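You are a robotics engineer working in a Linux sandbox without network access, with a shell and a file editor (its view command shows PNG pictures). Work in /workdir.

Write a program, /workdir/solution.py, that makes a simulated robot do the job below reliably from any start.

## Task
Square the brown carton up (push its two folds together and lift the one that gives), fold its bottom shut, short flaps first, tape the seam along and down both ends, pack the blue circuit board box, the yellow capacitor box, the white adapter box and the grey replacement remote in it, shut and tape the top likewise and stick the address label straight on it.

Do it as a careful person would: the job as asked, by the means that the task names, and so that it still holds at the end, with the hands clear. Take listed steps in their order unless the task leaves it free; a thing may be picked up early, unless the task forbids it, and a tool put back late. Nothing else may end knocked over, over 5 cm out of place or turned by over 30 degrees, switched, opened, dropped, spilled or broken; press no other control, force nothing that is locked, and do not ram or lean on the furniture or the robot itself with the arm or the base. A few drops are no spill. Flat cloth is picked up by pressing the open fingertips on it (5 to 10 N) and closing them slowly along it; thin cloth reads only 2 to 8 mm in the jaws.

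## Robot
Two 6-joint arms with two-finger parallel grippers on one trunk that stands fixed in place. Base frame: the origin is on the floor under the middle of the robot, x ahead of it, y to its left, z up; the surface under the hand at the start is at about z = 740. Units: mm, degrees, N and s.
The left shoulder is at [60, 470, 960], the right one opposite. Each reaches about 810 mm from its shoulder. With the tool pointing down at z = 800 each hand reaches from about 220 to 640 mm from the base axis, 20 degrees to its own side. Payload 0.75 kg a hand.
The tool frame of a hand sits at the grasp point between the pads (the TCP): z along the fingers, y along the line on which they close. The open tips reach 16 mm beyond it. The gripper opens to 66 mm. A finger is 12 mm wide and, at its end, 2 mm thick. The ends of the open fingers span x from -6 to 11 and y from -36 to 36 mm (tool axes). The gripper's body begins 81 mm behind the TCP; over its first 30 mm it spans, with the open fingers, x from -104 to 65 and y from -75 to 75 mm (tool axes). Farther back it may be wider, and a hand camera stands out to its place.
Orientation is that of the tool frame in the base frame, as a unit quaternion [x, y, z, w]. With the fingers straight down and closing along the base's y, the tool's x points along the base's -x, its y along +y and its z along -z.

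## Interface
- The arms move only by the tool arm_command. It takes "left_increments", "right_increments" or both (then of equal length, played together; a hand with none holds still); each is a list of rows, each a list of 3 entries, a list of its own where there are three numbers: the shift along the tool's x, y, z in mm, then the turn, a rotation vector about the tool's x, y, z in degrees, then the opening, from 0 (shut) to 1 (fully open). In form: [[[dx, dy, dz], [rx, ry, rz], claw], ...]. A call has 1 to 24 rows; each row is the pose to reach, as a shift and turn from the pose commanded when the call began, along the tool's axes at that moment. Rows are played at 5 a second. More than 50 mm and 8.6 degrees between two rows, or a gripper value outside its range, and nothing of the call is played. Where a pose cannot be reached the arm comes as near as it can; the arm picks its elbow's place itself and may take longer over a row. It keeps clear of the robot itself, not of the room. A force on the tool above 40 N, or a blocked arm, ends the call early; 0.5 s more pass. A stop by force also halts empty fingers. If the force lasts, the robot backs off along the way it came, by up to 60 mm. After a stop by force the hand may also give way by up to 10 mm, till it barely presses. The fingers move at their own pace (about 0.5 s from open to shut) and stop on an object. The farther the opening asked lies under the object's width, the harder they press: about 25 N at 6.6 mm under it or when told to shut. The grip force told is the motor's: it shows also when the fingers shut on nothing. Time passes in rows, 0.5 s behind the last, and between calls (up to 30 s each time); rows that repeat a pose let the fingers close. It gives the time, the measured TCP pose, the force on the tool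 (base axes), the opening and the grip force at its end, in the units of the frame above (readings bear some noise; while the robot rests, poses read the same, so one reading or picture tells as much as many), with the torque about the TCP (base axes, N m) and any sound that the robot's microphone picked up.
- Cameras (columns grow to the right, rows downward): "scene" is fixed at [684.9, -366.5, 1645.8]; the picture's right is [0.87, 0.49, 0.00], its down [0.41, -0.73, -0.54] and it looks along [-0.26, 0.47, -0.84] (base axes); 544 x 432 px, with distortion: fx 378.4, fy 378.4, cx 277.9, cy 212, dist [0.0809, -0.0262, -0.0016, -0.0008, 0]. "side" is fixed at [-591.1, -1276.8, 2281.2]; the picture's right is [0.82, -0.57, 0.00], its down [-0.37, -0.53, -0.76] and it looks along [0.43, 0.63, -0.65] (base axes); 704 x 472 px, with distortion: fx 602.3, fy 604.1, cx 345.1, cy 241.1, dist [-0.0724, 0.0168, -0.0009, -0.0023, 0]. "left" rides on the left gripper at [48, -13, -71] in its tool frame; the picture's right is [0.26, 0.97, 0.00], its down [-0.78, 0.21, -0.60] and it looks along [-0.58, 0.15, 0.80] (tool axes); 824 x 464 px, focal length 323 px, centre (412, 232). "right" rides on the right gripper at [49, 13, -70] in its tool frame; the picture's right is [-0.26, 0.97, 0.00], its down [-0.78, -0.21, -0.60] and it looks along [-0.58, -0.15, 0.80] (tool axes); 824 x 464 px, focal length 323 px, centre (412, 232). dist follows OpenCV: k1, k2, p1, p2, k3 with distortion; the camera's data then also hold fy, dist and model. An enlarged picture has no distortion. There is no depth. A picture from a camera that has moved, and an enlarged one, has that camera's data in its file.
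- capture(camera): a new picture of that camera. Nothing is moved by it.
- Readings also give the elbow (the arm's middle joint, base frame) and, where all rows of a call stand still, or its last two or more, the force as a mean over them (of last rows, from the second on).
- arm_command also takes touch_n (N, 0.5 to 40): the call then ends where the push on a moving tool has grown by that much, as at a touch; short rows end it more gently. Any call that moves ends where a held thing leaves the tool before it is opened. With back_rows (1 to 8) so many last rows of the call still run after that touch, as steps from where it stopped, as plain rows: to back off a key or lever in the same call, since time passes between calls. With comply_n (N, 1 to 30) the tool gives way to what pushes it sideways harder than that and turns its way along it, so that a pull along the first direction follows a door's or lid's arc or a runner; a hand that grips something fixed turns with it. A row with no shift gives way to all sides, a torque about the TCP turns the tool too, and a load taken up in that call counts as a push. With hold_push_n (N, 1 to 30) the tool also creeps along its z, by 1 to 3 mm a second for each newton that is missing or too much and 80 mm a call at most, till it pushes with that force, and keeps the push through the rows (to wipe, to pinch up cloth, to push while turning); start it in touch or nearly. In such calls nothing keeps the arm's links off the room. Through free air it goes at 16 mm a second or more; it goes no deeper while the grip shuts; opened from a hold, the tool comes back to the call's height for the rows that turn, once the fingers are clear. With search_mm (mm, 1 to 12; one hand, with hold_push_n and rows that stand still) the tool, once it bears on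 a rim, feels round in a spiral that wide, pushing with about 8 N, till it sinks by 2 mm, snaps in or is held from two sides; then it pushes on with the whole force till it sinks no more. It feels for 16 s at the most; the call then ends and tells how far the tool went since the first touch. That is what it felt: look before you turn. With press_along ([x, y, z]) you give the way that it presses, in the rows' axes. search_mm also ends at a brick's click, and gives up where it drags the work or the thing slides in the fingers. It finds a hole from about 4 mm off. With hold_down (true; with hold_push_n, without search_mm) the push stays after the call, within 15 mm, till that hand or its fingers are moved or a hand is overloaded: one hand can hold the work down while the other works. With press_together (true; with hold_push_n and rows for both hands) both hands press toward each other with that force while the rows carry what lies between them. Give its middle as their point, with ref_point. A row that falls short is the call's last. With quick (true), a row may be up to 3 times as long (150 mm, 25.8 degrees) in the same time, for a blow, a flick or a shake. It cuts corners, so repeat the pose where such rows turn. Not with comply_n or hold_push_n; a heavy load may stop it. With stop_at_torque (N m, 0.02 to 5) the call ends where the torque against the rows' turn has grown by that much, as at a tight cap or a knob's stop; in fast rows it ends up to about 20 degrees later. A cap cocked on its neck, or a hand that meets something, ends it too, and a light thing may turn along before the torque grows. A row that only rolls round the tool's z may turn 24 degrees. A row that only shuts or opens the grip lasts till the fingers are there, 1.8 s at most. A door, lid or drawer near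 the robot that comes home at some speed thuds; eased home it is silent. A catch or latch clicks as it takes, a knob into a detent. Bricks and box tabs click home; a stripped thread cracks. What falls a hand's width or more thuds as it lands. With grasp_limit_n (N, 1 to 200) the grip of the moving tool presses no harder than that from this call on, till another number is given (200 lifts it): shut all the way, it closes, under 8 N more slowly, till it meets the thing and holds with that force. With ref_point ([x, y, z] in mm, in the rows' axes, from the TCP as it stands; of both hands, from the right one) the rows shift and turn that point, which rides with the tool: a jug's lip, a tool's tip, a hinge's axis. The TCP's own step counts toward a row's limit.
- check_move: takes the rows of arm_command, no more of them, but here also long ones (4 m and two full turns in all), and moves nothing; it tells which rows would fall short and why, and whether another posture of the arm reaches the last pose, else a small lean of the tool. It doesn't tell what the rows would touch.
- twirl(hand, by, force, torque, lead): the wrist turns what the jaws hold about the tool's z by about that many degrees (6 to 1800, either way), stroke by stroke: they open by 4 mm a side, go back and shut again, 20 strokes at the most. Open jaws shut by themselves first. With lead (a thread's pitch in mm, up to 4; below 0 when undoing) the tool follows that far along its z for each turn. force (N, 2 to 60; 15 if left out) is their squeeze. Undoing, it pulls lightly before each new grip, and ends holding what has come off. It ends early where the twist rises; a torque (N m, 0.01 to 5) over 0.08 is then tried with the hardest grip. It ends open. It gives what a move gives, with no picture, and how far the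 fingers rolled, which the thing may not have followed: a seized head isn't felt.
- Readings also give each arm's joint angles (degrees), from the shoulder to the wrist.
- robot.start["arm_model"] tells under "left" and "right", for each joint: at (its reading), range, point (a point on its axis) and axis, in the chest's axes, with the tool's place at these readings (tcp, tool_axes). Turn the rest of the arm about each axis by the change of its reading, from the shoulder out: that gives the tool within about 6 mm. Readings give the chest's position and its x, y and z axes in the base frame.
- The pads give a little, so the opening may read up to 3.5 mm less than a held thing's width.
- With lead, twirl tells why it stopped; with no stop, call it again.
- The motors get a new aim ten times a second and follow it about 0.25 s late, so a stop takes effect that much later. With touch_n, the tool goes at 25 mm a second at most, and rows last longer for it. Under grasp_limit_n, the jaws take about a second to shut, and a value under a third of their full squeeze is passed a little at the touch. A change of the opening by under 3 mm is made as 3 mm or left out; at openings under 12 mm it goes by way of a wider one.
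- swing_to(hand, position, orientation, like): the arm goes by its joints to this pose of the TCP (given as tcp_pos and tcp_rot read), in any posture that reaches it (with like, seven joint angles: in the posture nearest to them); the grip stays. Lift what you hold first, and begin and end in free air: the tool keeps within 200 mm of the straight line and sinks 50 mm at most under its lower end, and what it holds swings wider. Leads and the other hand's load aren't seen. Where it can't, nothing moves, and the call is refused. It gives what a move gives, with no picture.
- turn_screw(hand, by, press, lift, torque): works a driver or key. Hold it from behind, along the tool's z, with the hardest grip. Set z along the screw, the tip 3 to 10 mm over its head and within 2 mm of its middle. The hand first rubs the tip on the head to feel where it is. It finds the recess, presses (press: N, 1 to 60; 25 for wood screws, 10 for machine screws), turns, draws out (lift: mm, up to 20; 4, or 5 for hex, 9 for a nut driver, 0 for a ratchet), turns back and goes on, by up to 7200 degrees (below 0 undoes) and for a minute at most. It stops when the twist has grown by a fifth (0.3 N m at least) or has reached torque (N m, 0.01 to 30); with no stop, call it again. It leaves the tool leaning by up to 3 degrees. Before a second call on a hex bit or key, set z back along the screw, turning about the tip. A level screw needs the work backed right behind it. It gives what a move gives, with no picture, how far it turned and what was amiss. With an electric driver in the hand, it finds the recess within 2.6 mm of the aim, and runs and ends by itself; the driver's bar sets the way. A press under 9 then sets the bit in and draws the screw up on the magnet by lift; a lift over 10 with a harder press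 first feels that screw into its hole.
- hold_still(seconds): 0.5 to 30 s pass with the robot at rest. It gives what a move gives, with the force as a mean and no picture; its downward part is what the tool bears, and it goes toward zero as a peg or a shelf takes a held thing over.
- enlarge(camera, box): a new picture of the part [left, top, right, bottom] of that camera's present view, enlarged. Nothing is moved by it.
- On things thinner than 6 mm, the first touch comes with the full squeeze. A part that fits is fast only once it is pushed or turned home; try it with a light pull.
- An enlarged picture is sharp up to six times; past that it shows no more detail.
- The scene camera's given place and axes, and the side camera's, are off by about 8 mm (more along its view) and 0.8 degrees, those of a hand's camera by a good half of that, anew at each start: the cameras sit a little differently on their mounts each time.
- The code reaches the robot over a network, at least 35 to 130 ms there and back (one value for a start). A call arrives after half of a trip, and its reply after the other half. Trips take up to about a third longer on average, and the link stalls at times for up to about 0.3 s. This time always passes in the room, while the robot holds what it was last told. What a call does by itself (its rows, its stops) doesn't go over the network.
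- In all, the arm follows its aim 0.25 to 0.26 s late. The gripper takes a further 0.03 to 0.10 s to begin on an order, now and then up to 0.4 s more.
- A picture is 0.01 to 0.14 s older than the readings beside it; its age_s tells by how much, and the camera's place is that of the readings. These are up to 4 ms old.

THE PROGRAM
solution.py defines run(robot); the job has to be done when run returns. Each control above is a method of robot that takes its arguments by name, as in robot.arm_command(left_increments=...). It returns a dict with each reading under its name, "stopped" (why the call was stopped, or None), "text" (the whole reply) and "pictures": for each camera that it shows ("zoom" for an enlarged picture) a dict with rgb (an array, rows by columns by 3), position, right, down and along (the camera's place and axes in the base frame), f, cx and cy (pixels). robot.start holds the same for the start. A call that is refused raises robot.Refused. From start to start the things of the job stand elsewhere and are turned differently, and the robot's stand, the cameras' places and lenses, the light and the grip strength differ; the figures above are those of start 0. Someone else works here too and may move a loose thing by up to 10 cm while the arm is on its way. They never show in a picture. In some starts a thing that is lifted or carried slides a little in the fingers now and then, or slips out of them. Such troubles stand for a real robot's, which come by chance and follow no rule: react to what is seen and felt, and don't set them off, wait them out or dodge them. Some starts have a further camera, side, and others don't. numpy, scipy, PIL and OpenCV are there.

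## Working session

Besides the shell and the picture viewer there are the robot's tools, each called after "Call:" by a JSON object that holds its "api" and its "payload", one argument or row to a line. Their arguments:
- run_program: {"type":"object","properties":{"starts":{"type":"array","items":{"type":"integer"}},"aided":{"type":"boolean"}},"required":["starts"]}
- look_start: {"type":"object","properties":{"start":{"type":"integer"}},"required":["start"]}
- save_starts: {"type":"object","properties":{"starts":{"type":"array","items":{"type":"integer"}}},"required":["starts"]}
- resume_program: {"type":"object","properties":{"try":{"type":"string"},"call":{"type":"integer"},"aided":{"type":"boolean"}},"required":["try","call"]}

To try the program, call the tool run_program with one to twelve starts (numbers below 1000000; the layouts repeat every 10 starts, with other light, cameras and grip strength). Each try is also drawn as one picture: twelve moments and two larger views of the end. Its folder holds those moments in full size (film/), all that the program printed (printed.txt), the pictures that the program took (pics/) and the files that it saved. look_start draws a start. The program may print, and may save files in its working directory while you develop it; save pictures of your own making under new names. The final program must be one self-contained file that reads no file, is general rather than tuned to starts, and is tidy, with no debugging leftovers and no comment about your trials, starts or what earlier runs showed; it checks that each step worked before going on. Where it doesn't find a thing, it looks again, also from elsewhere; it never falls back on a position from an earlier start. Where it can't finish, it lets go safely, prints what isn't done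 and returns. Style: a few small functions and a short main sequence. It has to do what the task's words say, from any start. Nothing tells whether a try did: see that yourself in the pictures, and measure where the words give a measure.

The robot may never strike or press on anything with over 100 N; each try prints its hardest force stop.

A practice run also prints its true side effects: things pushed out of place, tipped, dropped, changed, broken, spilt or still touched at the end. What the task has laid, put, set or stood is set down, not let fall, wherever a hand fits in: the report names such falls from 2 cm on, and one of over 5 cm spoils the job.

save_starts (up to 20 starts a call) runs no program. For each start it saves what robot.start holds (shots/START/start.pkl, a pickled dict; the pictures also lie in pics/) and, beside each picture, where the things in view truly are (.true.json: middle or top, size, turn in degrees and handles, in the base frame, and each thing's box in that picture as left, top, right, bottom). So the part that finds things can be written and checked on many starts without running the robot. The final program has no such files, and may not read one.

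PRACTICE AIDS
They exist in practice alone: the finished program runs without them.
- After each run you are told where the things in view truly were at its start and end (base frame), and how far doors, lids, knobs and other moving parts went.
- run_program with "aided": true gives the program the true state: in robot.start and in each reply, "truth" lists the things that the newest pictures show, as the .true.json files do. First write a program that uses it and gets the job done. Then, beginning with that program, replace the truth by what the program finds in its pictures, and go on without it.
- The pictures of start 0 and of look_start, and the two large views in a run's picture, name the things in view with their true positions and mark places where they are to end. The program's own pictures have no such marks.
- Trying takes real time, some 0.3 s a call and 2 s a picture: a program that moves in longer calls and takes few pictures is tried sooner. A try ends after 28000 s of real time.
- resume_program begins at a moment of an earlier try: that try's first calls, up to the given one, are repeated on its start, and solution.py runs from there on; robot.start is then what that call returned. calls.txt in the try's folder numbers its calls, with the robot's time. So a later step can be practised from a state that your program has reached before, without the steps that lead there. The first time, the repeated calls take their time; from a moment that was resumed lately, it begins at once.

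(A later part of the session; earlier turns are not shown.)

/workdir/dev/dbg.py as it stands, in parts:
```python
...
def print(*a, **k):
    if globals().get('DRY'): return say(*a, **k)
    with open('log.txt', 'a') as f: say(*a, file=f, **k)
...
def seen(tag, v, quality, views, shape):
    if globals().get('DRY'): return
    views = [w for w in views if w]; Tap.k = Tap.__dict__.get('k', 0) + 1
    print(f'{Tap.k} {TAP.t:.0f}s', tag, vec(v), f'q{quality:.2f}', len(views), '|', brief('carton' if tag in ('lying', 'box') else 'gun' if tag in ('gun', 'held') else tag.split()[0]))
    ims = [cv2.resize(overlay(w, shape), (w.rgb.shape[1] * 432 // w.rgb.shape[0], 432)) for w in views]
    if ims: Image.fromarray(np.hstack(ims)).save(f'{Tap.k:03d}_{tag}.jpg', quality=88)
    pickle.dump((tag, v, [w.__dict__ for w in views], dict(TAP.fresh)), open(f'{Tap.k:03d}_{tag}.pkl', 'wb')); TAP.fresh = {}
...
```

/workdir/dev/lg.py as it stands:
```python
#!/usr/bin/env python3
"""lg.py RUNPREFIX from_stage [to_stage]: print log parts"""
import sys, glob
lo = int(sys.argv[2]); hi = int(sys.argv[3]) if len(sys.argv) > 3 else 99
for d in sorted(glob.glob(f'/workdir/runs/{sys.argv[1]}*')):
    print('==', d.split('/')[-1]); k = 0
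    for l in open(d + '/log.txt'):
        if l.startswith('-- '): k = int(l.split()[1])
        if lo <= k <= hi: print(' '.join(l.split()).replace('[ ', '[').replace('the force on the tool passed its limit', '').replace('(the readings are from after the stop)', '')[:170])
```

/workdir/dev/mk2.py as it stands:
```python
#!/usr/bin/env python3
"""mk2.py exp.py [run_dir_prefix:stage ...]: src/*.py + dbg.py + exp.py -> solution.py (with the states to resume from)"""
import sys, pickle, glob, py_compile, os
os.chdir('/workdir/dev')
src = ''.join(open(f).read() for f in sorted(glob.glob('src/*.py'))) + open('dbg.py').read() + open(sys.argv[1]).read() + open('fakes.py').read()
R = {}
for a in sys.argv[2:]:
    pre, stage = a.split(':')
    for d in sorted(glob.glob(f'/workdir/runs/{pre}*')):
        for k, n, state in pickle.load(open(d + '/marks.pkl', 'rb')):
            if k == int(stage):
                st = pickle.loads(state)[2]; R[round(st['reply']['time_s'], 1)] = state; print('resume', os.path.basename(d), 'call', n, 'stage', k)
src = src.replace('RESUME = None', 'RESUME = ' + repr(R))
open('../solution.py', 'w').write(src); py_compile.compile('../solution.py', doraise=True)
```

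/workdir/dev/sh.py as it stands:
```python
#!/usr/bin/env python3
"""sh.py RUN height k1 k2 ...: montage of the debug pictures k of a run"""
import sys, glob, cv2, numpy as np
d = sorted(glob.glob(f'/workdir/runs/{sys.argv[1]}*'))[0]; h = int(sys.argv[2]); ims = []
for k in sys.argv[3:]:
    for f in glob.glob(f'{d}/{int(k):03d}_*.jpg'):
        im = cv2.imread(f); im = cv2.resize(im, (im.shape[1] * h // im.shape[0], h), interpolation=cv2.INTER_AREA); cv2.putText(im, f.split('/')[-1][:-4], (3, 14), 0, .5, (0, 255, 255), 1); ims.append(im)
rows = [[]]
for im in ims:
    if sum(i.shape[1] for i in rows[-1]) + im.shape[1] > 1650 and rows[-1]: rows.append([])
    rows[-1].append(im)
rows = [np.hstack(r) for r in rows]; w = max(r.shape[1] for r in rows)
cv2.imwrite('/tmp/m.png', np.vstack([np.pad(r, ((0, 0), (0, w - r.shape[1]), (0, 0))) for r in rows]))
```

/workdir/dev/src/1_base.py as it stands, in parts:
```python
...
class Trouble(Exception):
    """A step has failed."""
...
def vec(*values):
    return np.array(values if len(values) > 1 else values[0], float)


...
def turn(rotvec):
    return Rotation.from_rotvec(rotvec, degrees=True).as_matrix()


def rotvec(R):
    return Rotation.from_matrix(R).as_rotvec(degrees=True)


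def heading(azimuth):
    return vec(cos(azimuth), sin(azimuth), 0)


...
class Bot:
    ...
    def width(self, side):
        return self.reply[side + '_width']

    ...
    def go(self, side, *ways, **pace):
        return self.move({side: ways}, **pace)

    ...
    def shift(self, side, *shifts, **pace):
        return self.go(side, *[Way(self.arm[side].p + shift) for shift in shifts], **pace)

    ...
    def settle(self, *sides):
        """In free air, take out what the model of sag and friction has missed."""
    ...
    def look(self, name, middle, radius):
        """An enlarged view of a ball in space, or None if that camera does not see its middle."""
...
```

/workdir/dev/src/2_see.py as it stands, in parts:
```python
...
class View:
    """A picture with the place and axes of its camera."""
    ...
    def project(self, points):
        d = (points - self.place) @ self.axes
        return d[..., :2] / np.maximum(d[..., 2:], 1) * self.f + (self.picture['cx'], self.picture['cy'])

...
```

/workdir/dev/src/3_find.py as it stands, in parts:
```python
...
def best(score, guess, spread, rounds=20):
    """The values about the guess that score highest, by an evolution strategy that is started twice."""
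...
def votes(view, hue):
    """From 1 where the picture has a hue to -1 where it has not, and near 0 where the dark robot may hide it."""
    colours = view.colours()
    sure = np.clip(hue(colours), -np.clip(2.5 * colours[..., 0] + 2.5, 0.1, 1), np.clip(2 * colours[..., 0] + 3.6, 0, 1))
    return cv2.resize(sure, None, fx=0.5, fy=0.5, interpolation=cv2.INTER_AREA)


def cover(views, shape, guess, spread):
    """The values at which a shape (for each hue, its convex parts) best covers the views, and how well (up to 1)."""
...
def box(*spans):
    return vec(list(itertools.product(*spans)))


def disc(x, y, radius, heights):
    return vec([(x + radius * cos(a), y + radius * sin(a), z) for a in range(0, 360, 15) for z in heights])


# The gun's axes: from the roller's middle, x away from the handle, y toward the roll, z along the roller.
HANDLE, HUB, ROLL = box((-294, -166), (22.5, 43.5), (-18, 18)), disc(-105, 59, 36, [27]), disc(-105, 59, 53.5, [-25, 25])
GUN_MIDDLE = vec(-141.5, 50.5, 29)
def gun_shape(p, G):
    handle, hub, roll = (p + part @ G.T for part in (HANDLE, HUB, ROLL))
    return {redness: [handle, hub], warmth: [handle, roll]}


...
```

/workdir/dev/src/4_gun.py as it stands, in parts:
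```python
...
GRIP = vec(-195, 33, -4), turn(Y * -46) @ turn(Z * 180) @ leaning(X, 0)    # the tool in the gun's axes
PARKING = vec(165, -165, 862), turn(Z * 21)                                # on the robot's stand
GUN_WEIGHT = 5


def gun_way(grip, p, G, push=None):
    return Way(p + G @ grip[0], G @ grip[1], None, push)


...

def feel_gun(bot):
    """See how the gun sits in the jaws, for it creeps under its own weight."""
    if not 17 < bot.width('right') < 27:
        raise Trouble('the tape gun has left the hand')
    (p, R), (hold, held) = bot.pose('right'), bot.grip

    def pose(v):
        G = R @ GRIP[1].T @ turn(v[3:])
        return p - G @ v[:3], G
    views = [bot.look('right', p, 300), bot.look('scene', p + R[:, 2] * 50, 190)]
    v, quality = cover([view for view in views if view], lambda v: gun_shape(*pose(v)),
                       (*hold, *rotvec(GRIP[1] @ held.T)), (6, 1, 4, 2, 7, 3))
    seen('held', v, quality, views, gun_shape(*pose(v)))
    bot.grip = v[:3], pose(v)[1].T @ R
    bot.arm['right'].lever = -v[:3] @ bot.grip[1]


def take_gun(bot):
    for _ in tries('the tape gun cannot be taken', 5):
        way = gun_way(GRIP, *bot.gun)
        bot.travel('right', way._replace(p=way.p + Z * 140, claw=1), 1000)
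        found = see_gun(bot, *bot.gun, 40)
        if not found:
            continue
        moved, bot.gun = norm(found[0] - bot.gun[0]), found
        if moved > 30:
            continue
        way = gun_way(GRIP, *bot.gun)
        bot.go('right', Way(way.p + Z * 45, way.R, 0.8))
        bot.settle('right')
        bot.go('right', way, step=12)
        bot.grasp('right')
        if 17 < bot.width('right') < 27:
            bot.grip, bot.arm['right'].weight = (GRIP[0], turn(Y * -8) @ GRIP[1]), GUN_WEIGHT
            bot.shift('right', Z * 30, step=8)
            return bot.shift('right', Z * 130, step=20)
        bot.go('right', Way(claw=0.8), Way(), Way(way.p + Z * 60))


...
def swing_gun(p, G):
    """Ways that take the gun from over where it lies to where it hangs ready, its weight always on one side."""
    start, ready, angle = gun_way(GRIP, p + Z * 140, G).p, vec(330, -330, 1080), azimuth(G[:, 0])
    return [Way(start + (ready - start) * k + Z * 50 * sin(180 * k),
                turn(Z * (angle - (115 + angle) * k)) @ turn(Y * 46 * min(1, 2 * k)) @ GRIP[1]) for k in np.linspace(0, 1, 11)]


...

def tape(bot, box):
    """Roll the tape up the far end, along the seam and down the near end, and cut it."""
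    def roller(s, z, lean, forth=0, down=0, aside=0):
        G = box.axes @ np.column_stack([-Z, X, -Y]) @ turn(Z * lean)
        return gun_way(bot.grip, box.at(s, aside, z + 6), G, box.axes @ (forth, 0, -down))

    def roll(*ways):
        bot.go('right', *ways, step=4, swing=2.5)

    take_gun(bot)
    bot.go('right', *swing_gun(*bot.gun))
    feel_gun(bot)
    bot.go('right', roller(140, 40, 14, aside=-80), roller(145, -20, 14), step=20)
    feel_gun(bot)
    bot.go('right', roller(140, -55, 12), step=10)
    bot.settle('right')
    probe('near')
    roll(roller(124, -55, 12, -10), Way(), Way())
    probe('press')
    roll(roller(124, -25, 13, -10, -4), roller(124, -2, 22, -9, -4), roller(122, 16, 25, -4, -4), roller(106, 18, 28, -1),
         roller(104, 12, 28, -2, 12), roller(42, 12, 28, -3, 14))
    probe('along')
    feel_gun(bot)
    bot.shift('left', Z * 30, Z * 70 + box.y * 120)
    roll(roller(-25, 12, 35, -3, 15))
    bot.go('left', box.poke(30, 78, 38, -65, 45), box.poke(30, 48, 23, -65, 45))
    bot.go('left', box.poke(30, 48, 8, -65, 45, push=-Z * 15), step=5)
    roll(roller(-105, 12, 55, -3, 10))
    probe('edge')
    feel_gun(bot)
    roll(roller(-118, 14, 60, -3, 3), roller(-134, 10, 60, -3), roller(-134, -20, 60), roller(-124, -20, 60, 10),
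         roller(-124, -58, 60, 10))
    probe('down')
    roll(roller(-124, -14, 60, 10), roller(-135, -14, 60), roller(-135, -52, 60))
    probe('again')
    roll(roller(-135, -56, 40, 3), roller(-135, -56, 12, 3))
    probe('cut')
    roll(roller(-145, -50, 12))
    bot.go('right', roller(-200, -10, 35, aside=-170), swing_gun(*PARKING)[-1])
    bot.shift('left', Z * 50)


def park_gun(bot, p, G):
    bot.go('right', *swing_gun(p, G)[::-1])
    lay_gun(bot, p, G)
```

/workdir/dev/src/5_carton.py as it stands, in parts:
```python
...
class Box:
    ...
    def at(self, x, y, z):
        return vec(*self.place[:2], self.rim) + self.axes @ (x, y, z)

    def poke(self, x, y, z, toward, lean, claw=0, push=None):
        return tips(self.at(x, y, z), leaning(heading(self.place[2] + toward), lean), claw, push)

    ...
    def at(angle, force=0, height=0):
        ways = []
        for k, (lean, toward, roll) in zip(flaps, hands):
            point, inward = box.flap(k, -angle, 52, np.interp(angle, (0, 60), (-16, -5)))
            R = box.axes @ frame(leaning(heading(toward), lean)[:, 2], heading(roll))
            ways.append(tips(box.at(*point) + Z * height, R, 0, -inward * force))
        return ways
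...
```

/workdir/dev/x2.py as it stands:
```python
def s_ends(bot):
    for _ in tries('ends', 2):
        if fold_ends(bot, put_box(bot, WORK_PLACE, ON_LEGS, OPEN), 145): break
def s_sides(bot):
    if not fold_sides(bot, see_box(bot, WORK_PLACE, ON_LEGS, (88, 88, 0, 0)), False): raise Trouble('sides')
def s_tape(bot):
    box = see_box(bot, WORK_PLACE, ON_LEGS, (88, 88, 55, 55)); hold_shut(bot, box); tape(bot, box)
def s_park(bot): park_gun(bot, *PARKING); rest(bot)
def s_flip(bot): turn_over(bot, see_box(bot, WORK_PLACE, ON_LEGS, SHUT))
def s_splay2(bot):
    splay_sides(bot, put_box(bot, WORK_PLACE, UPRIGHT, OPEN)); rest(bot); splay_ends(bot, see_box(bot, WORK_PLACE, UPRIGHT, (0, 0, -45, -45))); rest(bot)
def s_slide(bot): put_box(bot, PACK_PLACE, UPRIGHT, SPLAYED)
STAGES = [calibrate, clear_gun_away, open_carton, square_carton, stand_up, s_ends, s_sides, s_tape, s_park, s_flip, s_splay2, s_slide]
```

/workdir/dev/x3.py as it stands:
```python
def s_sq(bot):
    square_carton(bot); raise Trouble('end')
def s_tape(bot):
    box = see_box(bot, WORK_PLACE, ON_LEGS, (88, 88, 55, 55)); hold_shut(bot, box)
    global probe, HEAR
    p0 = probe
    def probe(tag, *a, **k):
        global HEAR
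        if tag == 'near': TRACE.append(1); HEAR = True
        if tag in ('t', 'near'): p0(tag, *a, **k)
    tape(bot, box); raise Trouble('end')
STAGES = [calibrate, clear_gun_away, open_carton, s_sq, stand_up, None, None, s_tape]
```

```bash
cd /workdir/dev; ./lg.py 064 0; ./lg.py 065 0 | sed 's/l:e[^r]*r:/r:/; s/ lb9. / /; s/ rb9.//; s/ w88//' | cut -c1-135
```

```text
== 064_start7
-- 3 s_sq
1 275s lying [448.8 132.1 740.4 99.6 29.6] q0.97 3 | c[446 135 742]y-80t0 w28
2 300s 88 l:e[-1 -1 2]F[1 7 5]w53 r:e[-3 2 -1]F[-5 -9 3]w66 c[437 32 750]y-90t1 w91
3 302s 90 l:e[-1 -1 2]F[-1 8 3]w54 r:e[-4 5 4]F[2 -9 24]w66 c[436 32 745]y-90t2 w94
4 308s 135 l:e[-1 1 0]F[1 -1 -4]w53 r:e[1 -5 4]F[-11 -15 21]w65 c[445 29 742]y-90t0 w135
5 386s lying [445.1 36.6 741.5 88.1 90.8] q0.95 3 | c[445 34 742]y-91t0 w92
TROUBLE at stage 3 386.5 end
== 065_start2
-- 7 s_tape
1 635s box [400.5 -51.2 -20. 90.6 86.7 90.3 55.5 55.4] q0.96 3 | c[367 -122 866]y-19t90 bb53 lb88 fb53
2 651s straddle l:e[2 4 -5]F[-1 -3 24]w45 c[367 -124 866]y-19t90 bb90 fb90
3 661s gun [17.4 -169.1 888.3 20.8] q0.94 2 | red ta[10 -170 862]y21.0t0
4 678s held [-195.1 33.1 -0.3 -0.1 4.1 -0.1] q0.95 2 | red ta[322 -366 1044]y-115.0t54
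5 684s held [-194.3 33. -0.3 1.4 3.9 -0.4] q0.94 2 | red ta[539 -105 1065]y-5.0t94
6 687s near r:e[1 -1 1]F[-8 -5 -6]w22 ROLLER[141 7 -56] lean12 tilt-3 yaw1 c[367 -124 866]y-19t90 bb90 fb90
7 689s t r:e[-2 6 -10]F[16 3 -4]w22 ROLLER[128 12 -66] lean14 tilt-3 yaw-3 c[366 -124 866]y-19t90 bb90 fb90
8 690s t r:e[-2 6 -9]F[16 3 -2]w22 ROLLER[128 12 -66] lean14 tilt-3 yaw-3 c[366 -124 866]y-19t90 bb90 fb90
9 690s t r:e[-2 6 -10]F[16 3 -2]w22 ROLLER[129 12 -67] lean14 tilt-3 yaw-2 c[366 -124 867]y-19t90 bb90 fb90
TXT 692.7 heard: rip
10 693s t r:e[-5 8 -3]F[7 -2 -9]w22 ROLLER[129 17 -30] lean16 tilt-4 yaw-1 c[365 -124 867]y-19t90 bb90 fb90
11 695s t r:e[-11 11 4]F[7 2 -3]w22 ROLLER[121 21 1] lean25 tilt-5 yaw-1 c[366 -124 867]y-19t90 bb90 fb90
12 697s t r:e[-6 8 -3]F[8 6 -2]w22 ROLLER[112 14 10] lean24 tilt-3 yaw1 c[367 -123 867]y-19t90 bb90 fb90
13 699s t r:e[0 4 -7]F[8 9 0]w22 ROLLER[105 9 8] lean27 tilt-2 yaw1 c[367 -123 866]y-19t90 bb90 fb90
TXT 700.4 heard: rip
14 700s t r:e[-4 2 -3]F[7 5 10]w22 ROLLER[103 7 7] lean28 tilt-2 yaw2 c[367 -123 866]y-19t90 bb90 fb90
TXT 704.3 heard: rip, rip
15 704s t r:e[-5 2 -8]F[6 4 9]w22 ROLLER[46 4 6] lean30 tilt-1 yaw2 c[367 -123 866]y-19t90 bb90 fb90
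16 704s held [-195.1 34.3 -0.2 1. 4.1 4. ] q0.96 2 | red ta[409 -57 1077]y-16.0t91
17 707s t r:e[-6 2 -8]F[5 4 9]w22 ROLLER[47 4 6] lean31 tilt-1 yaw2 c[367 -122 866]y-19t90 bb90 fb90
18 709s t r:e[-6 2 -8]F[4 4 9]w22 ROLLER[46 4 7] lean31 tilt-1 yaw2 c[367 -122 866]y-19t90 bb90 fb90
TXT 713.9 heard: rip, rip, rip, rip
19 714s t r:e[-5 2 -7]F[4 3 9]w23 ROLLER[-27 2 7] lean35 tilt-1 yaw0 c[367 -122 866]y-19t90 bb90 fb90
20 717s t r:e[-6 2 -7]F[4 3 11]w23 ROLLER[-28 2 7] lean35 tilt-1 yaw0 c[367 -122 866]y-19t90 bb90 fb90 lb94
21 718s t r:e[-6 2 -7]F[2 2 11]w23 ROLLER[-28 2 7] lean35 tilt-1 yaw0 c[367 -122 866]y-19t90 bb90 fb90 lb94
22 720s t r:e[-6 2 -8]F[1 2 10]w23 ROLLER[-29 1 7] lean35 tilt-0 yaw1 c[367 -124 866]y-19t90 bb90 fb90 lb94
TXT 725.0 heard: rip, rip, rip
TXT 728.1 heard: rip
23 728s t r:e[-7 3 -11]F[3 -6 2]w23 ROLLER[-106 3 7] lean57 tilt1 yaw1 c[367 -124 866]y-19t90 bb90 fb90 lb93
24 728s held [-194.6 34.4 -1.8 0.7 4.7 7.3] q0.90 2 | red ta[206 15 1051]y-19.0t89
25 731s t r:e[-8 3 -11]F[1 -4 -4]w22 ROLLER[-153 9 -23] lean48 tilt-1 yaw1 c[367 -124 866]y-19t90 bb90 fb90 lb93
26 733s t l:e[1 2 1]F[0 0 19]w0 ROLLER[-165 11 -19] lean49 tilt-1 yaw1 c[367 -124 866]y-19t90 bb90 fb90 lb93
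27 735s t l:e[1 2 1]F[0 1 18]w0 ROLLER[-157 10 -46] lean51 tilt-0 yaw2 c[367 -124 866]y-19t90 bb90 fb90 lb92
28 736s t r:e[13 0 -11]F[-4 11 -5]w22 ROLLER[-125 5 -45] lean53 tilt2 yaw1 c[367 -124 866]y-19t90 bb90 fb90 lb92
29 739s t r:e[14 -2 -6]F[-4 2 0]w22 ROLLER[-125 5 -80] lean52 tilt2 yaw1 c[367 -124 866]y-19t90 bb90 fb90 lb92
30 742s t r:e[13 -1 -11]F[-2 2 -9]w22 ROLLER[-125 6 -41] lean53 tilt2 yaw1 c[367 -125 866]y-19t90 bb90 fb90 lb91
31 743s t l:e[2 2 1]F[0 0 18]w0 ROLLER[-157 11 -41] lean50 tilt0 yaw1 c[367 -125 866]y-19t90 bb90 fb90 lb91
32 746s t l:e[2 2 1]F[0 1 19]w0 ROLLER[-158 10 -78] lean50 tilt0 yaw1 c[367 -125 866]y-19t90 bb90 fb90 lb91
33 750s t r:e[5 1 -10]F[0 8 -6]w22 ROLLER[-154 9 -78] lean32 tilt-0 yaw1 c[367 -125 866]y-19t90 bb90 fb90 lb91
34 756s t r:e[-1 3 4]F[-3 2 -4]w22 ROLLER[-166 14 -50] lean3 tilt-2 yaw-2 c[367 -125 866]y-19t90 bb90 fb90 lb91
35 757s t r:e[-1 1 -1]F[-1 -2 -9]w22 ROLLER[-175 9 -49] lean3 tilt-1 yaw-1 c[367 -125 866]y-19t90 bb90 fb90 lb91
TXT 759.3 heard: snap
36 759s t l:e[1 2 1]F[-1 1 18]w0 ROLLER[-231 -162 -26] lean26 tilt0 yaw0 c[367 -125 866]y-19t90 bb90 fb90 lb91
37 762s t l:e[1 2 1]F[-1 1 18]w0 ROLLER[-27 -412 13] lean-7 tilt37 yaw14 c[367 -125 866]y-19t90 bb90 fb90 lb91
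38 764s t l:e[2 1 -1]F[0 1 -4]w0 ROLLER[-25 -414 13] lean-7 tilt37 yaw14 c[367 -122 866]y-19t90 bb90 fb90 lb91
TROUBLE at stage 7 763.9 end
```

```bash
cd /workdir/dev; cat > gunfit.py <<'E'
import glob, pickle, sys
exec(''.join(open(f).read() for f in sorted(glob.glob('/workdir/dev/src/*.py'))))
np.set_printoptions(precision=1, suppress=True, linewidth=200)
def load(f):
    tag, v, views, truth = pickle.load(open(f, 'rb')); out = []
    for d in views: w = View.__new__(View); w.__dict__.update(d); out.append(w)
    return v, out, truth
LENS = None
def true_pose_of(t, G0):
    c = vec(t['centre']); h = vec(t['handles'][0]) - c
    def res(v):
        G = turn(v) @ G0; x = G[:, 0]; e = heading(t['yaw'])
        return [*(G @ vec(-93.6, -17.5, 0) - h), 2 * (np.degrees(np.arccos(G[2, 2])) - t['tilt']), (x[0] * e[1] - x[1] * e[0]) * 200, 0.01 * (v @ G0[:, 0])]
    G = turn(least_squares(res, np.zeros(3)).x) @ G0
    return c - G @ vec(-141.5, 50.5, 0), G
MOUNT = np.column_stack([(-0.26, 0.97, 0), (-0.78, -0.21, -0.6), (-0.58, -0.15, 0.8)])
S = []
for f in sorted(glob.glob('/workdir/runs/06[1-9]*/*_held.pkl')):
    v, views, truth = load(f); t = truth.get('red tape gun')
    if not t: continue
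    R = views[0].axes @ turn(rotvec(MOUNT)).T
    p, G = true_pose_of(t, R @ GRIP[1].T @ turn(v[3:]))
    S.append((f, v, views, p, G))
if __name__ == '__main__':
    from multiprocessing import Pool
    def job(k):
        f, v, views, p, G = S[k]; c = p + G @ (-150, 40, 0)
        def pose(w): G2 = G @ turn(w[3:]); return c + G @ w[:3] - G2 @ (-150, 40, 0), G2
        w, q = cover(views[:1], lambda w: gun_shape(*pose(w)), np.zeros(6), (8, 8, 8, 3, 5, 3))
        w2, q2 = cover(views, lambda w: gun_shape(*pose(w)), np.zeros(6), (8, 8, 8, 3, 5, 3))
        return f[14:], v, w, round(q, 2), w2[3:]
    with Pool(8) as P:
        for r in P.map(job, range(len(S))): print(*r)
E
nproc; time python3 gunfit.py
```

```text
2
061_start2/003_held.pkl [-193.3   33.5   -0.9    0.4    5.8    0.3] [ 4.7 -2.6 -2.   1.4 -2.4 -0. ] 0.99 [ 1.5 -1.8  0.2]
061_start2/027_held.pkl [-194.5   33.1   -1.    -0.1    3.5    0. ] [-2.7  3.3 -2.9 -1.5 -2.9 -0.2] 0.97 [-2.1 -3.   0.2]
061_start2/028_held.pkl [-197.8   33.5    2.9    1.5    5.5   -0.6] [ 0.3  6.1 -3.1  2.3 -2.8  0.2] 0.99 [ 2.1 -2.9  0.1]
061_start2/032_held.pkl [-201.2   34.     0.8   -7.8    2.7   11.6] [ 2.   2.8 -1.6  2.1 -1.1  0.4] 0.95 [ 1.6 -1.7  0.7]
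061_start2/034_held.pkl [-200.8   33.7   -1.    -7.1    2.    10.8] [ 6.5  3.5 -5.7  2.  -1.8  1.1] 0.95 [ 1.7 -1.   1.2]
061_start2/038_held.pkl [-203.2   32.4   -1.6   -2.2    6.5   -2.7] [ 4.  -1.9 -2.5  1.8 -1.8 -0.1] 0.98 [ 1.5 -0.5  0.2]
061_start5/003_held.pkl [-193.6   33.1   -3.6    0.2    4.5   -0. ] [ 1.8 -1.5 -0.   0.4 -1.6  0.7] 0.99 [ 0.5 -0.7  0.8]
061_start5/027_held.pkl [-190.9   32.7   -4.7    0.6    2.     0.1] [-5.5  4.3 -1.3 -1.9 -3.1 -0.1] 0.97 [-0.5 -2.3  0. ]
061_start5/028_held.pkl [-189.3   32.    -9.     1.2    9.6    0. ] [-1.8  4.1 -4.5  0.5 -2.5 -0.7] 0.99 [ 0.5  6.4 -0.6]
061_start5/032_held.pkl [-191.5   33.7   -5.1   -0.3    1.5    7. ] [ 0.1  6.1 -3.6  0.9 -1.5  0.5] 0.99 [-0.9 -1.8  0. ]
061_start5/034_held.pkl [-191.1   33.8   -5.5   -5.5   -4.1   11.2] [ 1.7  7.8 -3.9  1.8 -1.   0.9] 0.96 [ 0.3 -0.   1. ]
061_start5/038_held.pkl [-197.5   32.3   -7.    -1.     2.5   -2.7] [ 1.9 -2.6  6.   2.3 -1.   0.3] 0.98 [2.1 0.5 0.4]
061_start6/003_held.pkl [-192.5   34.1   -3.4    0.4    4.8    0.1] [ 1.3  0.7 -0.9  0.9 -1.6  0.9] 0.99 [ 1.2 -1.2  0.9]
061_start6/033_held.pkl [-192.3   32.6   -1.4    0.8    5.2   -0.3] [-4.3  1.8 -4.3  2.2 -2.7 -0.1] 0.99 [ 2.5 -2.1  0.2]
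061_start6/034_held.pkl [-192.2   32.5   -1.1    1.5    5.8    0. ] [ 0.2  0.6 -6.9  1.7 -2.   0.3] 0.99 [ 2.  -1.6  0.4]
061_start6/038_held.pkl [-194.    33.5   -0.1   -3.3    2.2    8.5] [ 0.1  1.6 -6.5  1.4 -1.1  0.8] 0.98 [ 0.7 -1.6  0.5]
061_start6/040_held.pkl [-195.    31.    -4.7    2.8   -0.7   -7.3] [-0.9  0.4 -2.4  1.8 -0.4  0.4] 0.98 [1.  0.  0.5]
061_start6/044_held.pkl [-196.8   34.1   -6.     3.8    5.2   -2.7] [ 0.6  0.6  0.2  0.7 -1.4  0.7] 0.99 [ 0.8 -1.1  0.7]
061_start7/003_held.pkl [-192.7   32.7   -4.2    0.7    4.4    0.6] [-2.2  0.9 -0.5 -0.3 -2.4 -0. ] 0.89 [ 0.3 -2.1  0. ]
063_start2/004_held.pkl [-194.6   33.7    0.7    0.1    4.9    0.1] [-3.   3.3 -2.6  1.1 -2.8 -0. ] 0.98 [ 0.6 -2.7  0.5]
063_start2/005_held.pkl [-199.3   33.3    4.4    1.5    6.5   -0.5] [ 0.8  6.3 -3.   2.7 -3.1  0.3] 0.99 [ 2.7 -3.   0.4]
065_start2/004_held.pkl [-195.1   33.1   -0.3   -0.1    4.1   -0.1] [-2.9  3.9 -2.6  2.  -2.6 -0.2] 0.98 [ 1.3 -2.7  0.3]
065_start2/005_held.pkl [-194.3   33.    -0.3    1.4    3.9   -0.4] [ 0.6  6.2 -2.9  1.1 -2.7  0.1] 0.99 [ 1.2 -2.7  0.1]
065_start2/016_held.pkl [-195.1   34.3   -0.2    1.     4.1    4. ] [ 2.9  5.5 -3.3  1.5 -1.7  1.2] 0.99 [ 0.7 -2.2  1.1]
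065_start2/024_held.pkl [-194.6   34.4   -1.8    0.7    4.7    7.3] [ 6.6  1.6 -3.7  0.7 -0.8  1.1] 0.98 [ 0.5 -0.6  1.1]
real	0m14.598s
user	0m27.163s
sys	0m0.311s
```

```bash
cd /workdir/dev; cat > gunfit2.py <<'E'
exec(open('gunfit.py').read().split("if __name__")[0])
S = S[::2]
def model(m): return box((-294, m[0]), (33 - m[1] + m[8], 33 + m[1] + m[8]), (-18, m[2])), disc(-105, 59, m[3], [m[4]]), disc(-105, 59, m[5], [m[6], m[7]])
M = vec(-166, 10.5, 18, 36, 27, 53.5, -25, 25, 0)
maps = [{h: votes(s[2][0], h) for h in (redness, warmth)} for s in S]
def cov(k, m, t):
    f, v, views, p, G = S[k]; a, b, c = (p + G @ t + x @ G.T for x in m); tot = 0
    for h, parts in ((redness, (a, b)), (warmth, (a, c))):
        im = maps[k][h]; mask = np.zeros(im.shape, np.uint8)
        for part in parts: cv2.fillConvexPoly(mask, cv2.convexHull(np.int32((views[0].project(part) - 0.5) * 8)), 1, shift=4)
        tot += cv2.countNonZero(mask) * cv2.mean(im, mask)[0]
    return tot
T = [np.zeros(3)] * len(S)
for it in range(4):
    m = model(M); T = [best(lambda t: cov(k, m, t), T[k], [4, 4, 4], 8) for k in range(len(S))]
    def sc(x): m = model(x); return sum(cov(k, m, T[k]) for k in range(len(S)))
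    M = best(sc, M, [3, 1, 3, 1, 1, .01, 2, 1, 1], 8); print(M, round(sc(M)))
HANDLE, HUB, ROLL = model(M)
for f, v, views, p, G in S:
    c = p + G @ (-150, 40, 0)
    def pose(w): G2 = G @ turn(w[3:]); return c + G @ w[:3] - G2 @ (-150, 40, 0), G2
    print(f[14:], *cover(views[:1], lambda w: gun_shape(*pose(w)), np.zeros(6), (8, 8, 8, 3, 5, 3)))
E
time python3 gunfit2.py
```

```text
[-163.5   10.4   17.    36.7   27.    53.5  -27.6   26.9   -0. ] 298576
[-162.3   10.5   15.7   36.9   27.4   53.5  -30.    27.7    0.1] 299946
[-161.2   10.6   14.5   36.9   27.6   53.5  -31.8   28.     0.2] 300750
[-159.3   10.9   12.4   36.6   27.5   53.5  -33.1   28.4    0.5] 301067
061_start2/003_held.pkl [ 5.1 -2.3 -2.8 -0.1 -1.2 -0.1] 0.9821063030535955
061_start2/028_held.pkl [ 1.3  6.5 -4.   1.  -1.6  0.2] 0.9799186268369099
061_start2/034_held.pkl [ 7.7  4.6 -6.9  0.5 -0.6  1.1] 0.9543499880525563
061_start5/003_held.pkl [ 1.9 -1.4 -0.4 -0.6 -0.3  0.6] 0.9804271222422845
061_start5/028_held.pkl [-1.5  4.3 -5.  -0.4 -1.  -0.8] 0.9849631160999313
061_start5/034_held.pkl [ 2.9  9.1 -5.3  0.4  0.3  0.9] 0.964691701617613
061_start6/003_held.pkl [ 1.5  0.8 -1.5 -0.4 -0.2  0.7] 0.9831037203624317
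061_start6/034_held.pkl [ 0.3  0.8 -7.9  0.6 -0.5  0.2] 0.9812508458658173
061_start6/040_held.pkl [-1.7  0.4 -5.4  0.6  1.3  0.3] 0.9762438788403419
061_start7/003_held.pkl [-3.4  0.7  0.6  1.  -1.1 -0.3] 0.8729624517770385
063_start2/005_held.pkl [ 1.4  6.5 -3.8  1.7 -2.   0.2] 0.979775381732877
065_start2/005_held.pkl [ 1.   6.4 -3.7  0.1 -1.3  0.1] 0.9798046303417645
065_start2/024_held.pkl [ 6.3  1.3 -4.2 -0.5  0.8  0.9] 0.9734218722202986
real	0m20.775s
user	0m20.838s
sys	0m0.088s
```

```bash
cd /workdir/dev; python3 - <<'E'
s=open('/workdir/dev/src/3_find.py').read()
s=s.replace("box((-294, -166), (22.5, 43.5), (-18, 18)), disc(-105, 59, 36, [27]), disc(-105, 59, 53.5, [-25, 25])","box((-294, -160), (22.5, 44), (-16, 13)), disc(-105, 59, 36.7, [27.5]), disc(-105, 59, 53.5, [-32, 28])")
open('/workdir/dev/src/3_find.py','w').write(s)
s=open('/workdir/dev/src/4_gun.py').read()
a=s.index('def feel_gun'); b=s.index('def take_gun')
s=s[:a]+'''def feel_gun(bot):
    """See how the gun sits in the jaws, for it creeps under its own weight."""
    def pose(v):
        G = R @ GRIP[1].T @ turn(v[3:])
        return p - G @ v[:3], G
    (p, R), (hold, held) = bot.pose('right'), bot.grip
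    views = [bot.look('right', p, 300)]
    v, quality = cover(views, lambda v: gun_shape(*pose(v)), (*hold, *rotvec(GRIP[1] @ held.T)), (6, 1, 4, 2, 7, 4))
    seen('held', v, quality, views, gun_shape(*pose(v)))
    if quality < 0.6 or bot.width('right') < 17:
        raise Trouble('the tape gun has left the hand')
    bot.grip = v[:3], turn([-v[3], -v[4], 0]) @ GRIP[1]
    bot.arm['right'].lever = -v[:3] @ bot.grip[1]


'''+s[b:]
a=s.index('def tape('); b=s.index('def park_gun')
s=s[:a]+'''def tape(bot, box):
    """Roll the tape up the far end, along the seam and down the near end, and cut it."""
    def roller(s, z, lean, forth=0, down=0, aside=0):
        G, push = box.axes @ np.column_stack([-Z, X, -Y]) @ turn(Z * lean), box.axes @ (forth, 0, -down)
        moment = np.cross(bot.grip[0], push @ G) - np.cross((85, 17, 0), GUN_WEIGHT * Z @ G)
        rocked = turn(-Z * np.clip(0.8 + ROCKING * moment[2], -7, 8)) @ bot.grip[1]
        return gun_way((bot.grip[0], rocked), box.at(s, aside, z + 6), G, push)

    def roll(*stations):
        bot.go('right', *[roller(*station) for station in stations], step=4, swing=2.5)

    take_gun(bot)
    bot.go('right', *swing_gun(*bot.gun))
    feel_gun(bot)
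    bot.go('right', roller(140, 40, 14, aside=-80), roller(145, -20, 14), step=20)
    feel_gun(bot)
    bot.go('right', roller(140, -55, 12), step=10)
    bot.settle('right')
    probe('near')
    roll((124, -55, 12, -6), (124, -25, 13, -6, -3), (124, -2, 22, -6, -3), (121, 15, 25, -3, -3), (107, 17, 28, -1),
         (105, 12, 28, -2, 10), (42, 12, 28, -3, 11))
    probe('along')
    feel_gun(bot)
    bot.shift('left', Z * 30, Z * 70 + box.y * 120)
    roll((-25, 12, 35, -3, 11))
    bot.go('left', box.poke(30, 78, 38, -65, 45), box.poke(30, 48, 23, -65, 45))
    bot.go('left', box.poke(30, 48, 8, -65, 45, push=-Z * 15), step=5)
    roll((-102, 12, 50, -3, 9), (-106, 14, 53, -2, 2), (-130, 12, 55, -1))
    probe('edge')
    feel_gun(bot)
    roll((-131, -12, 55, 0, 1), (-124, -14, 55, 6, 1), (-124, -58, 55, 6, 3))
    probe('down')
    roll((-124, -10, 55, 6), (-135, -10, 55), (-135, -54, 55))
    probe('again')
    roll((-135, -56, 40, 1), (-135, -56, 12, 1))
    probe('cut')
    roll((-145, -50, 12))
    bot.go('right', roller(-200, -10, 35, aside=-170), swing_gun(*PARKING)[-1])
    bot.shift('left', Z * 50)


'''+s[b:]
s=s.replace("GUN_WEIGHT = 5\n","GUN_WEIGHT, ROCKING = 5, 0.007                                             # it rocks in the jaws by so many degrees per N mm\n")
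open('/workdir/dev/src/4_gun.py','w').write(s)
E
./mk2.py x2.py; ./dry2.py 2; ./mk2.py x3.py 061_start2:7
```

```text
right tape:694 trace_move:1124 p=[ 524. -106. 1100.] reach 580 low 1137 q=[ 38.  29.  45.   0.  75. -31.]
right roll:689 trace_move:1124 p=[ 508.  -99. 1095.] reach 584 low 1133 q=[ 37.  31.  42.   8.  81. -29.]
 dry done 198 calls 543 s
resume 061_start2 call 268 stage 7
```

Call:
{"api": "resume_program", "payload": {
  "try": "061_start2",
  "call": 268,
  "aided": true
}}

```text
start 2: the program ran to its end; ended at 762 s after 91 calls; force stops 0; side effects: so gun is still touched; picture: runs/066_start2/film.png
truly, at the start (base frame, mm): blue circuit board box middle [407.0, 483.0, 753.0], turned -96.0 degrees; brown carton inside top [460.0, 241.0, 818.0], turned -111.0 degrees; yellow capacitor box middle [521.0, 541.0, 755.0], turned 51.0 degrees; white adapter box middle [526.0, 425.0, 757.0], turned -94.0 degrees; grey replacement remote middle [469.0, -316.0, 749.0], turned 173.0 degrees; address label middle [679.0, 530.0, 815.0], turned -93.0 degrees; brown carton right bottom flap middle [357.0, 82.0, 744.0], turned to -0.0 degrees (shut 90.0, open 0.0); brown carton back bottom flap middle [366.0, 116.0, 751.0], turned to 0.0 degrees (shut 90.0, open 0.0); brown carton right wall middle [436.0, 52.0, 744.0], turned to 2.0 degrees (shut 90.0, open 0.0); brown carton back wall middle [449.0, 85.0, 751.0], turned to 178.0 degrees (shut 90.0, open 0.0); brown carton back top flap middle [532.0, 53.0, 751.0], turned to 0.0 degrees (shut 90.0, open 0.0); brown carton front bottom flap middle [419.0, 256.0, 742.0], turned to 0.0 degrees (shut 90.0, open 0.0); red tape gun middle [502.0, -151.0, 769.0], turned 0.0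 degrees; brown carton left bottom flap middle [435.0, 288.0, 748.0], turned to 0.0 degrees (shut 90.0, open 0.0); brown carton left wall middle [514.0, 258.0, 748.0], turned to 2.0 degrees (shut 90.0, open 0.0); brown carton front top flap middle [585.0, 193.0, 742.0], turned to 0.0 degrees (shut 90.0, open 0.0)
truly, at the end (base frame, mm): brown carton middle [369.0, -122.0, 866.0], turned -18.0 degrees; blue circuit board box middle [407.0, 483.0, 753.0], turned -96.0 degrees; brown carton inside top [393.0, -50.0, 911.0], turned -18.0 degrees; yellow capacitor box middle [521.0, 541.0, 755.0], turned 51.0 degrees; white adapter box middle [526.0, 425.0, 757.0], turned -94.0 degrees; grey replacement remote middle [469.0, -316.0, 749.0], turned 173.0 degrees; address label middle [679.0, 530.0, 815.0], turned -93.0 degrees; brown carton back bottom flap middle [409.0, -14.0, 917.0], turned to 90.4 degrees (shut 90.0, open 0.0); red tape gun middle [323.0, -367.0, 1029.0], turned -118.0 degrees; brown carton right bottom flap middle [466.0, -72.0, 912.0], turned to 92.5 degrees (shut 90.0, open 0.0); brown carton back wall middle [421.0, 22.0, 866.0], turned to 91.8 degrees (shut 90.0, open 0.0); brown carton front bottom flap middle [381.0, -86.0, 917.0], turned to 90.3 degrees (shut 90.0, open 0.0); brown carton left bottom flap middle [325.0, -28.0, 913.0], turned to 90.8 degrees (shut 90.0, open 0.0); brown carton right wall middle [502.0, -85.0, 866.0], turned to 88.2 degrees (shut 90.0, open 0.0); brown carton left wall middle [289.0, -15.0, 866.0], turned to 88.2 degrees (shut 90.0, open 0.0); brown carton back top flap middle [421.0, 21.0, 778.0], turned to 1.5 degrees (shut 90.0, open 0.0)
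truly, parts that move: brown carton right bottom flap turns from 90 (shut) to 0 (open) degrees: -0 at the start, -0 to 92.5 on the way, 92.5 at the end; brown carton back bottom flap turns from 90 (shut) to 0 (open) degrees: 0 at the start, 0 to 90.4 on the way, 90.4 at the end; brown carton right wall turns from 90 (shut) to 0 (open) degrees: 2 at the start, 2 to 88.5 on the way, 88.2 at the end; brown carton back wall turns from 90 (shut) to 0 (open) degrees: 178 at the start, 91.5 to 178 on the way, 91.8 at the end; brown carton back top flap turns from 90 (shut) to 0 (open) degrees: 0 at the start, -2.1 to 1.5 on the way, 1.5 at the end; brown carton front bottom flap turns from 90 (shut) to 0 (open) degrees: 0 at the start, 0 to 90.5 on the way, 90.3 at the end; brown carton left bottom flap turns from 90 (shut) to 0 (open) degrees: 0 at the start, 0 to 93.5 on the way, 90.8 at the end; brown carton left wall turns from 90 (shut) to 0 (open) degrees: 2 at the start, 2 to 88.5 on the way, 88.2 at the end
TROUBLE at stage 7 762.4 end []
```

```bash
cd /workdir/dev; ./lg.py 066 0 | sed 's/ l:e[^r]*r:/ r:/; s/ lb9. / /; s/ rb9.//; s/ w88//; s/ bb90 fb90//; s/ l:e[^R]*R/ R/' | cut -c1-135
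```

```text
== 066_start2
-- 7 s_tape
1 635s box [400.5 -51.2 -20. 90.6 86.7 90.3 55.5 55.4] q0.96 3 | c[367 -122 866]y-19t90 bb53 lb88 fb53
2 651s straddle l:e[1 4 -6]F[0 -4 26]w45 c[366 -124 866]y-19t90
3 661s gun [16.1 -169.5 887.4 20.8] q0.93 2 | red ta[10 -170 862]y21.0t0
4 679s held [-199.3 33.7 0.2 -0.8 6.8 -0.8] q0.98 1 | red ta[319 -366 1039]y-115.0t56
5 684s held [-198.1 33.1 1.9 0.6 7.4 -0.3] q0.98 1 | red ta[540 -105 1069]y-6.0t94
6 687s near r:e[1 0 -2]F[-9 -7 -8]w22 ROLLER[140 1 -58] lean11 tilt-1 yaw-0 c[367 -124 866]y-19t90
7 689s t r:e[6 -3 0]F[2 -7 -5]w23 ROLLER[128 0 -59] lean11 tilt-1 yaw-0 c[366 -124 867]y-19t90
TXT 691.4 heard: rip
8 691s t r:e[6 -3 1]F[2 -7 -10]w23 ROLLER[128 2 -28] lean11 tilt-1 yaw-1 c[364 -125 867]y-19t90
TXT 694.0 heard: rip
9 694s t r:e[4 1 -4]F[17 6 0]w23 ROLLER[125 4 -11] lean20 tilt-1 yaw-2 c[364 -125 867]y-19t90
10 696s t r:e[-4 8 -2]F[9 9 2]w22 ROLLER[108 7 7] lean22 tilt-1 yaw1 c[367 -123 866]y-19t90
11 698s t r:e[-1 4 -6]F[8 8 1]w22 ROLLER[104 3 7] lean27 tilt-1 yaw-1 c[367 -123 866]y-19t90
TXT 699.2 heard: rip
12 699s t r:e[-1 2 2]F[-3 -4 5]w22 ROLLER[93 2 7] lean24 tilt-1 yaw-1 c[367 -123 866]y-19t90
TXT 703.1 heard: rip, rip
13 703s t r:e[-4 1 3]F[6 5 12]w22 ROLLER[23 -1 6] lean23 tilt-0 yaw1 c[367 -123 866]y-19t90
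14 703s held [-200.9 33.8 1.3 0.3 7.4 3. ] q0.98 1 | red ta[405 -58 1080]y-18.0t90
15 705s t r:e[-5 2 3]F[4 4 14]w22 ROLLER[21 1 6] lean22 tilt-1 yaw-1 c[367 -122 866]y-19t90 fb90 bb90
16 707s t r:e[-5 2 2]F[4 5 13]w22 ROLLER[21 1 6] lean22 tilt-1 yaw-1 c[367 -122 866]y-19t90
TXT 712.3 heard: rip, rip, rip, rip
17 712s t r:e[-6 2 1]F[2 3 8]w22 ROLLER[-43 2 7] lean30 tilt-1 yaw-1 c[367 -122 866]y-19t90
18 715s t r:e[-6 2 1]F[3 2 9]w22 ROLLER[-46 2 7] lean30 tilt-1 yaw-1 c[367 -122 866]y-19t90 lb94
19 716s t r:e[-6 2 1]F[2 2 9]w22 ROLLER[-44 2 7] lean30 tilt-1 yaw-1 c[367 -122 866]y-19t90 lb94
20 718s t r:e[-6 2 1]F[2 2 8]w22 ROLLER[-46 0 7] lean30 tilt-0 yaw-0 c[367 -124 866]y-19t90 lb94
TXT 723.3 heard: rip, rip
TXT 725.6 heard: rip
21 726s t r:e[-11 5 -21]F[1 -9 -7]w22 ROLLER[-149 1 -32] lean37 tilt-0 yaw-2 c[367 -124 866]y-19t90 lb93
22 727s t r:e[-6 3 -11]F[2 -8 -6]w22 ROLLER[-125 3 -6] lean48 tilt0 yaw-1 c[367 -124 866]y-19t90 lb93
23 730s t r:e[-3 3 -5]F[2 -9 -6]w22 ROLLER[-133 6 8] lean54 tilt-0 yaw-0 c[367 -124 866]y-19t90 lb92
24 730s held [-201.6 32.1 2.4 0.9 7.6 -1.5] q0.99 1 | red ta[187 24 1055]y-19.0t90
25 732s t r:e[-2 3 -6]F[1 1 -1]w22 ROLLER[-136 2 -19] lean54 tilt1 yaw-0 c[367 -124 866]y-19t90 lb92
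TXT 733.5 heard: rip
26 734s t r:e[-1 2 -8]F[-6 2 -2]w23 ROLLER[-124 1 -19] lean55 tilt2 yaw0 c[368 -125 866]y-19t90 lb92
TXT 736.5 heard: rip
27 736s t r:e[3 0 -10]F[-5 2 -1]w23 ROLLER[-122 0 -69] lean54 tilt2 yaw-2 c[368 -125 866]y-18t90 lb91
TXT 739.9 heard: rip
28 740s t r:e[-1 3 -13]F[-5 4 -9]w23 ROLLER[-123 4 -20] lean55 tilt2 yaw-1 c[369 -125 866]y-18t90 lb91
29 741s t r:e[-2 5 -9]F[-1 4 -7]w23 ROLLER[-146 6 -26] lean51 tilt2 yaw-0 c[369 -125 866]y-18t90 lb91
30 744s t r:e[-1 2 -5]F[0 1 -2]w23 ROLLER[-145 5 -66] lean51 tilt2 yaw0 c[369 -125 866]y-18t90 lb91
31 748s t r:e[0 3 -9]F[-2 12 -3]w22 ROLLER[-140 4 -67] lean38 tilt2 yaw0 c[369 -125 866]y-18t90 lb91
32 754s t r:e[-6 6 3]F[-4 4 -1]w22 ROLLER[-155 8 -53] lean8 tilt-0 yaw-1 c[369 -125 866]y-18t90 lb91
33 755s t r:e[-1 2 -1]F[0 -2 -8]w22 ROLLER[-155 2 -50] lean10 tilt1 yaw1 c[369 -125 866]y-18t90 lb91
TXT 757.6 heard: snap
34 758s t ROLLER[-212 -166 -15] lean34 tilt2 yaw-1 c[369 -125 866]y-18t90 lb91
35 761s t ROLLER[-34 -396 -7] lean-7 tilt35 yaw-2 c[369 -125 866]y-18t90 lb91
36 762s t ROLLER[-32 -391 -12] lean-7 tilt34 yaw-10 c[369 -122 866]y-18t90 lb91
TROUBLE at stage 7 762.4 end
```

```bash
cd /workdir/dev; ./sh.py 066 520 24 33 36; ls /workdir/runs/066*/film | tr '\n' ' '
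```

```text
00_635s.png 01_635s.png 02_668s.png 03_668s.png 04_668s.png 05_703s.png 06_703s.png 07_741s.png 08_741s.png 09_741s.png 10_762s.png 11_762s.png 
```

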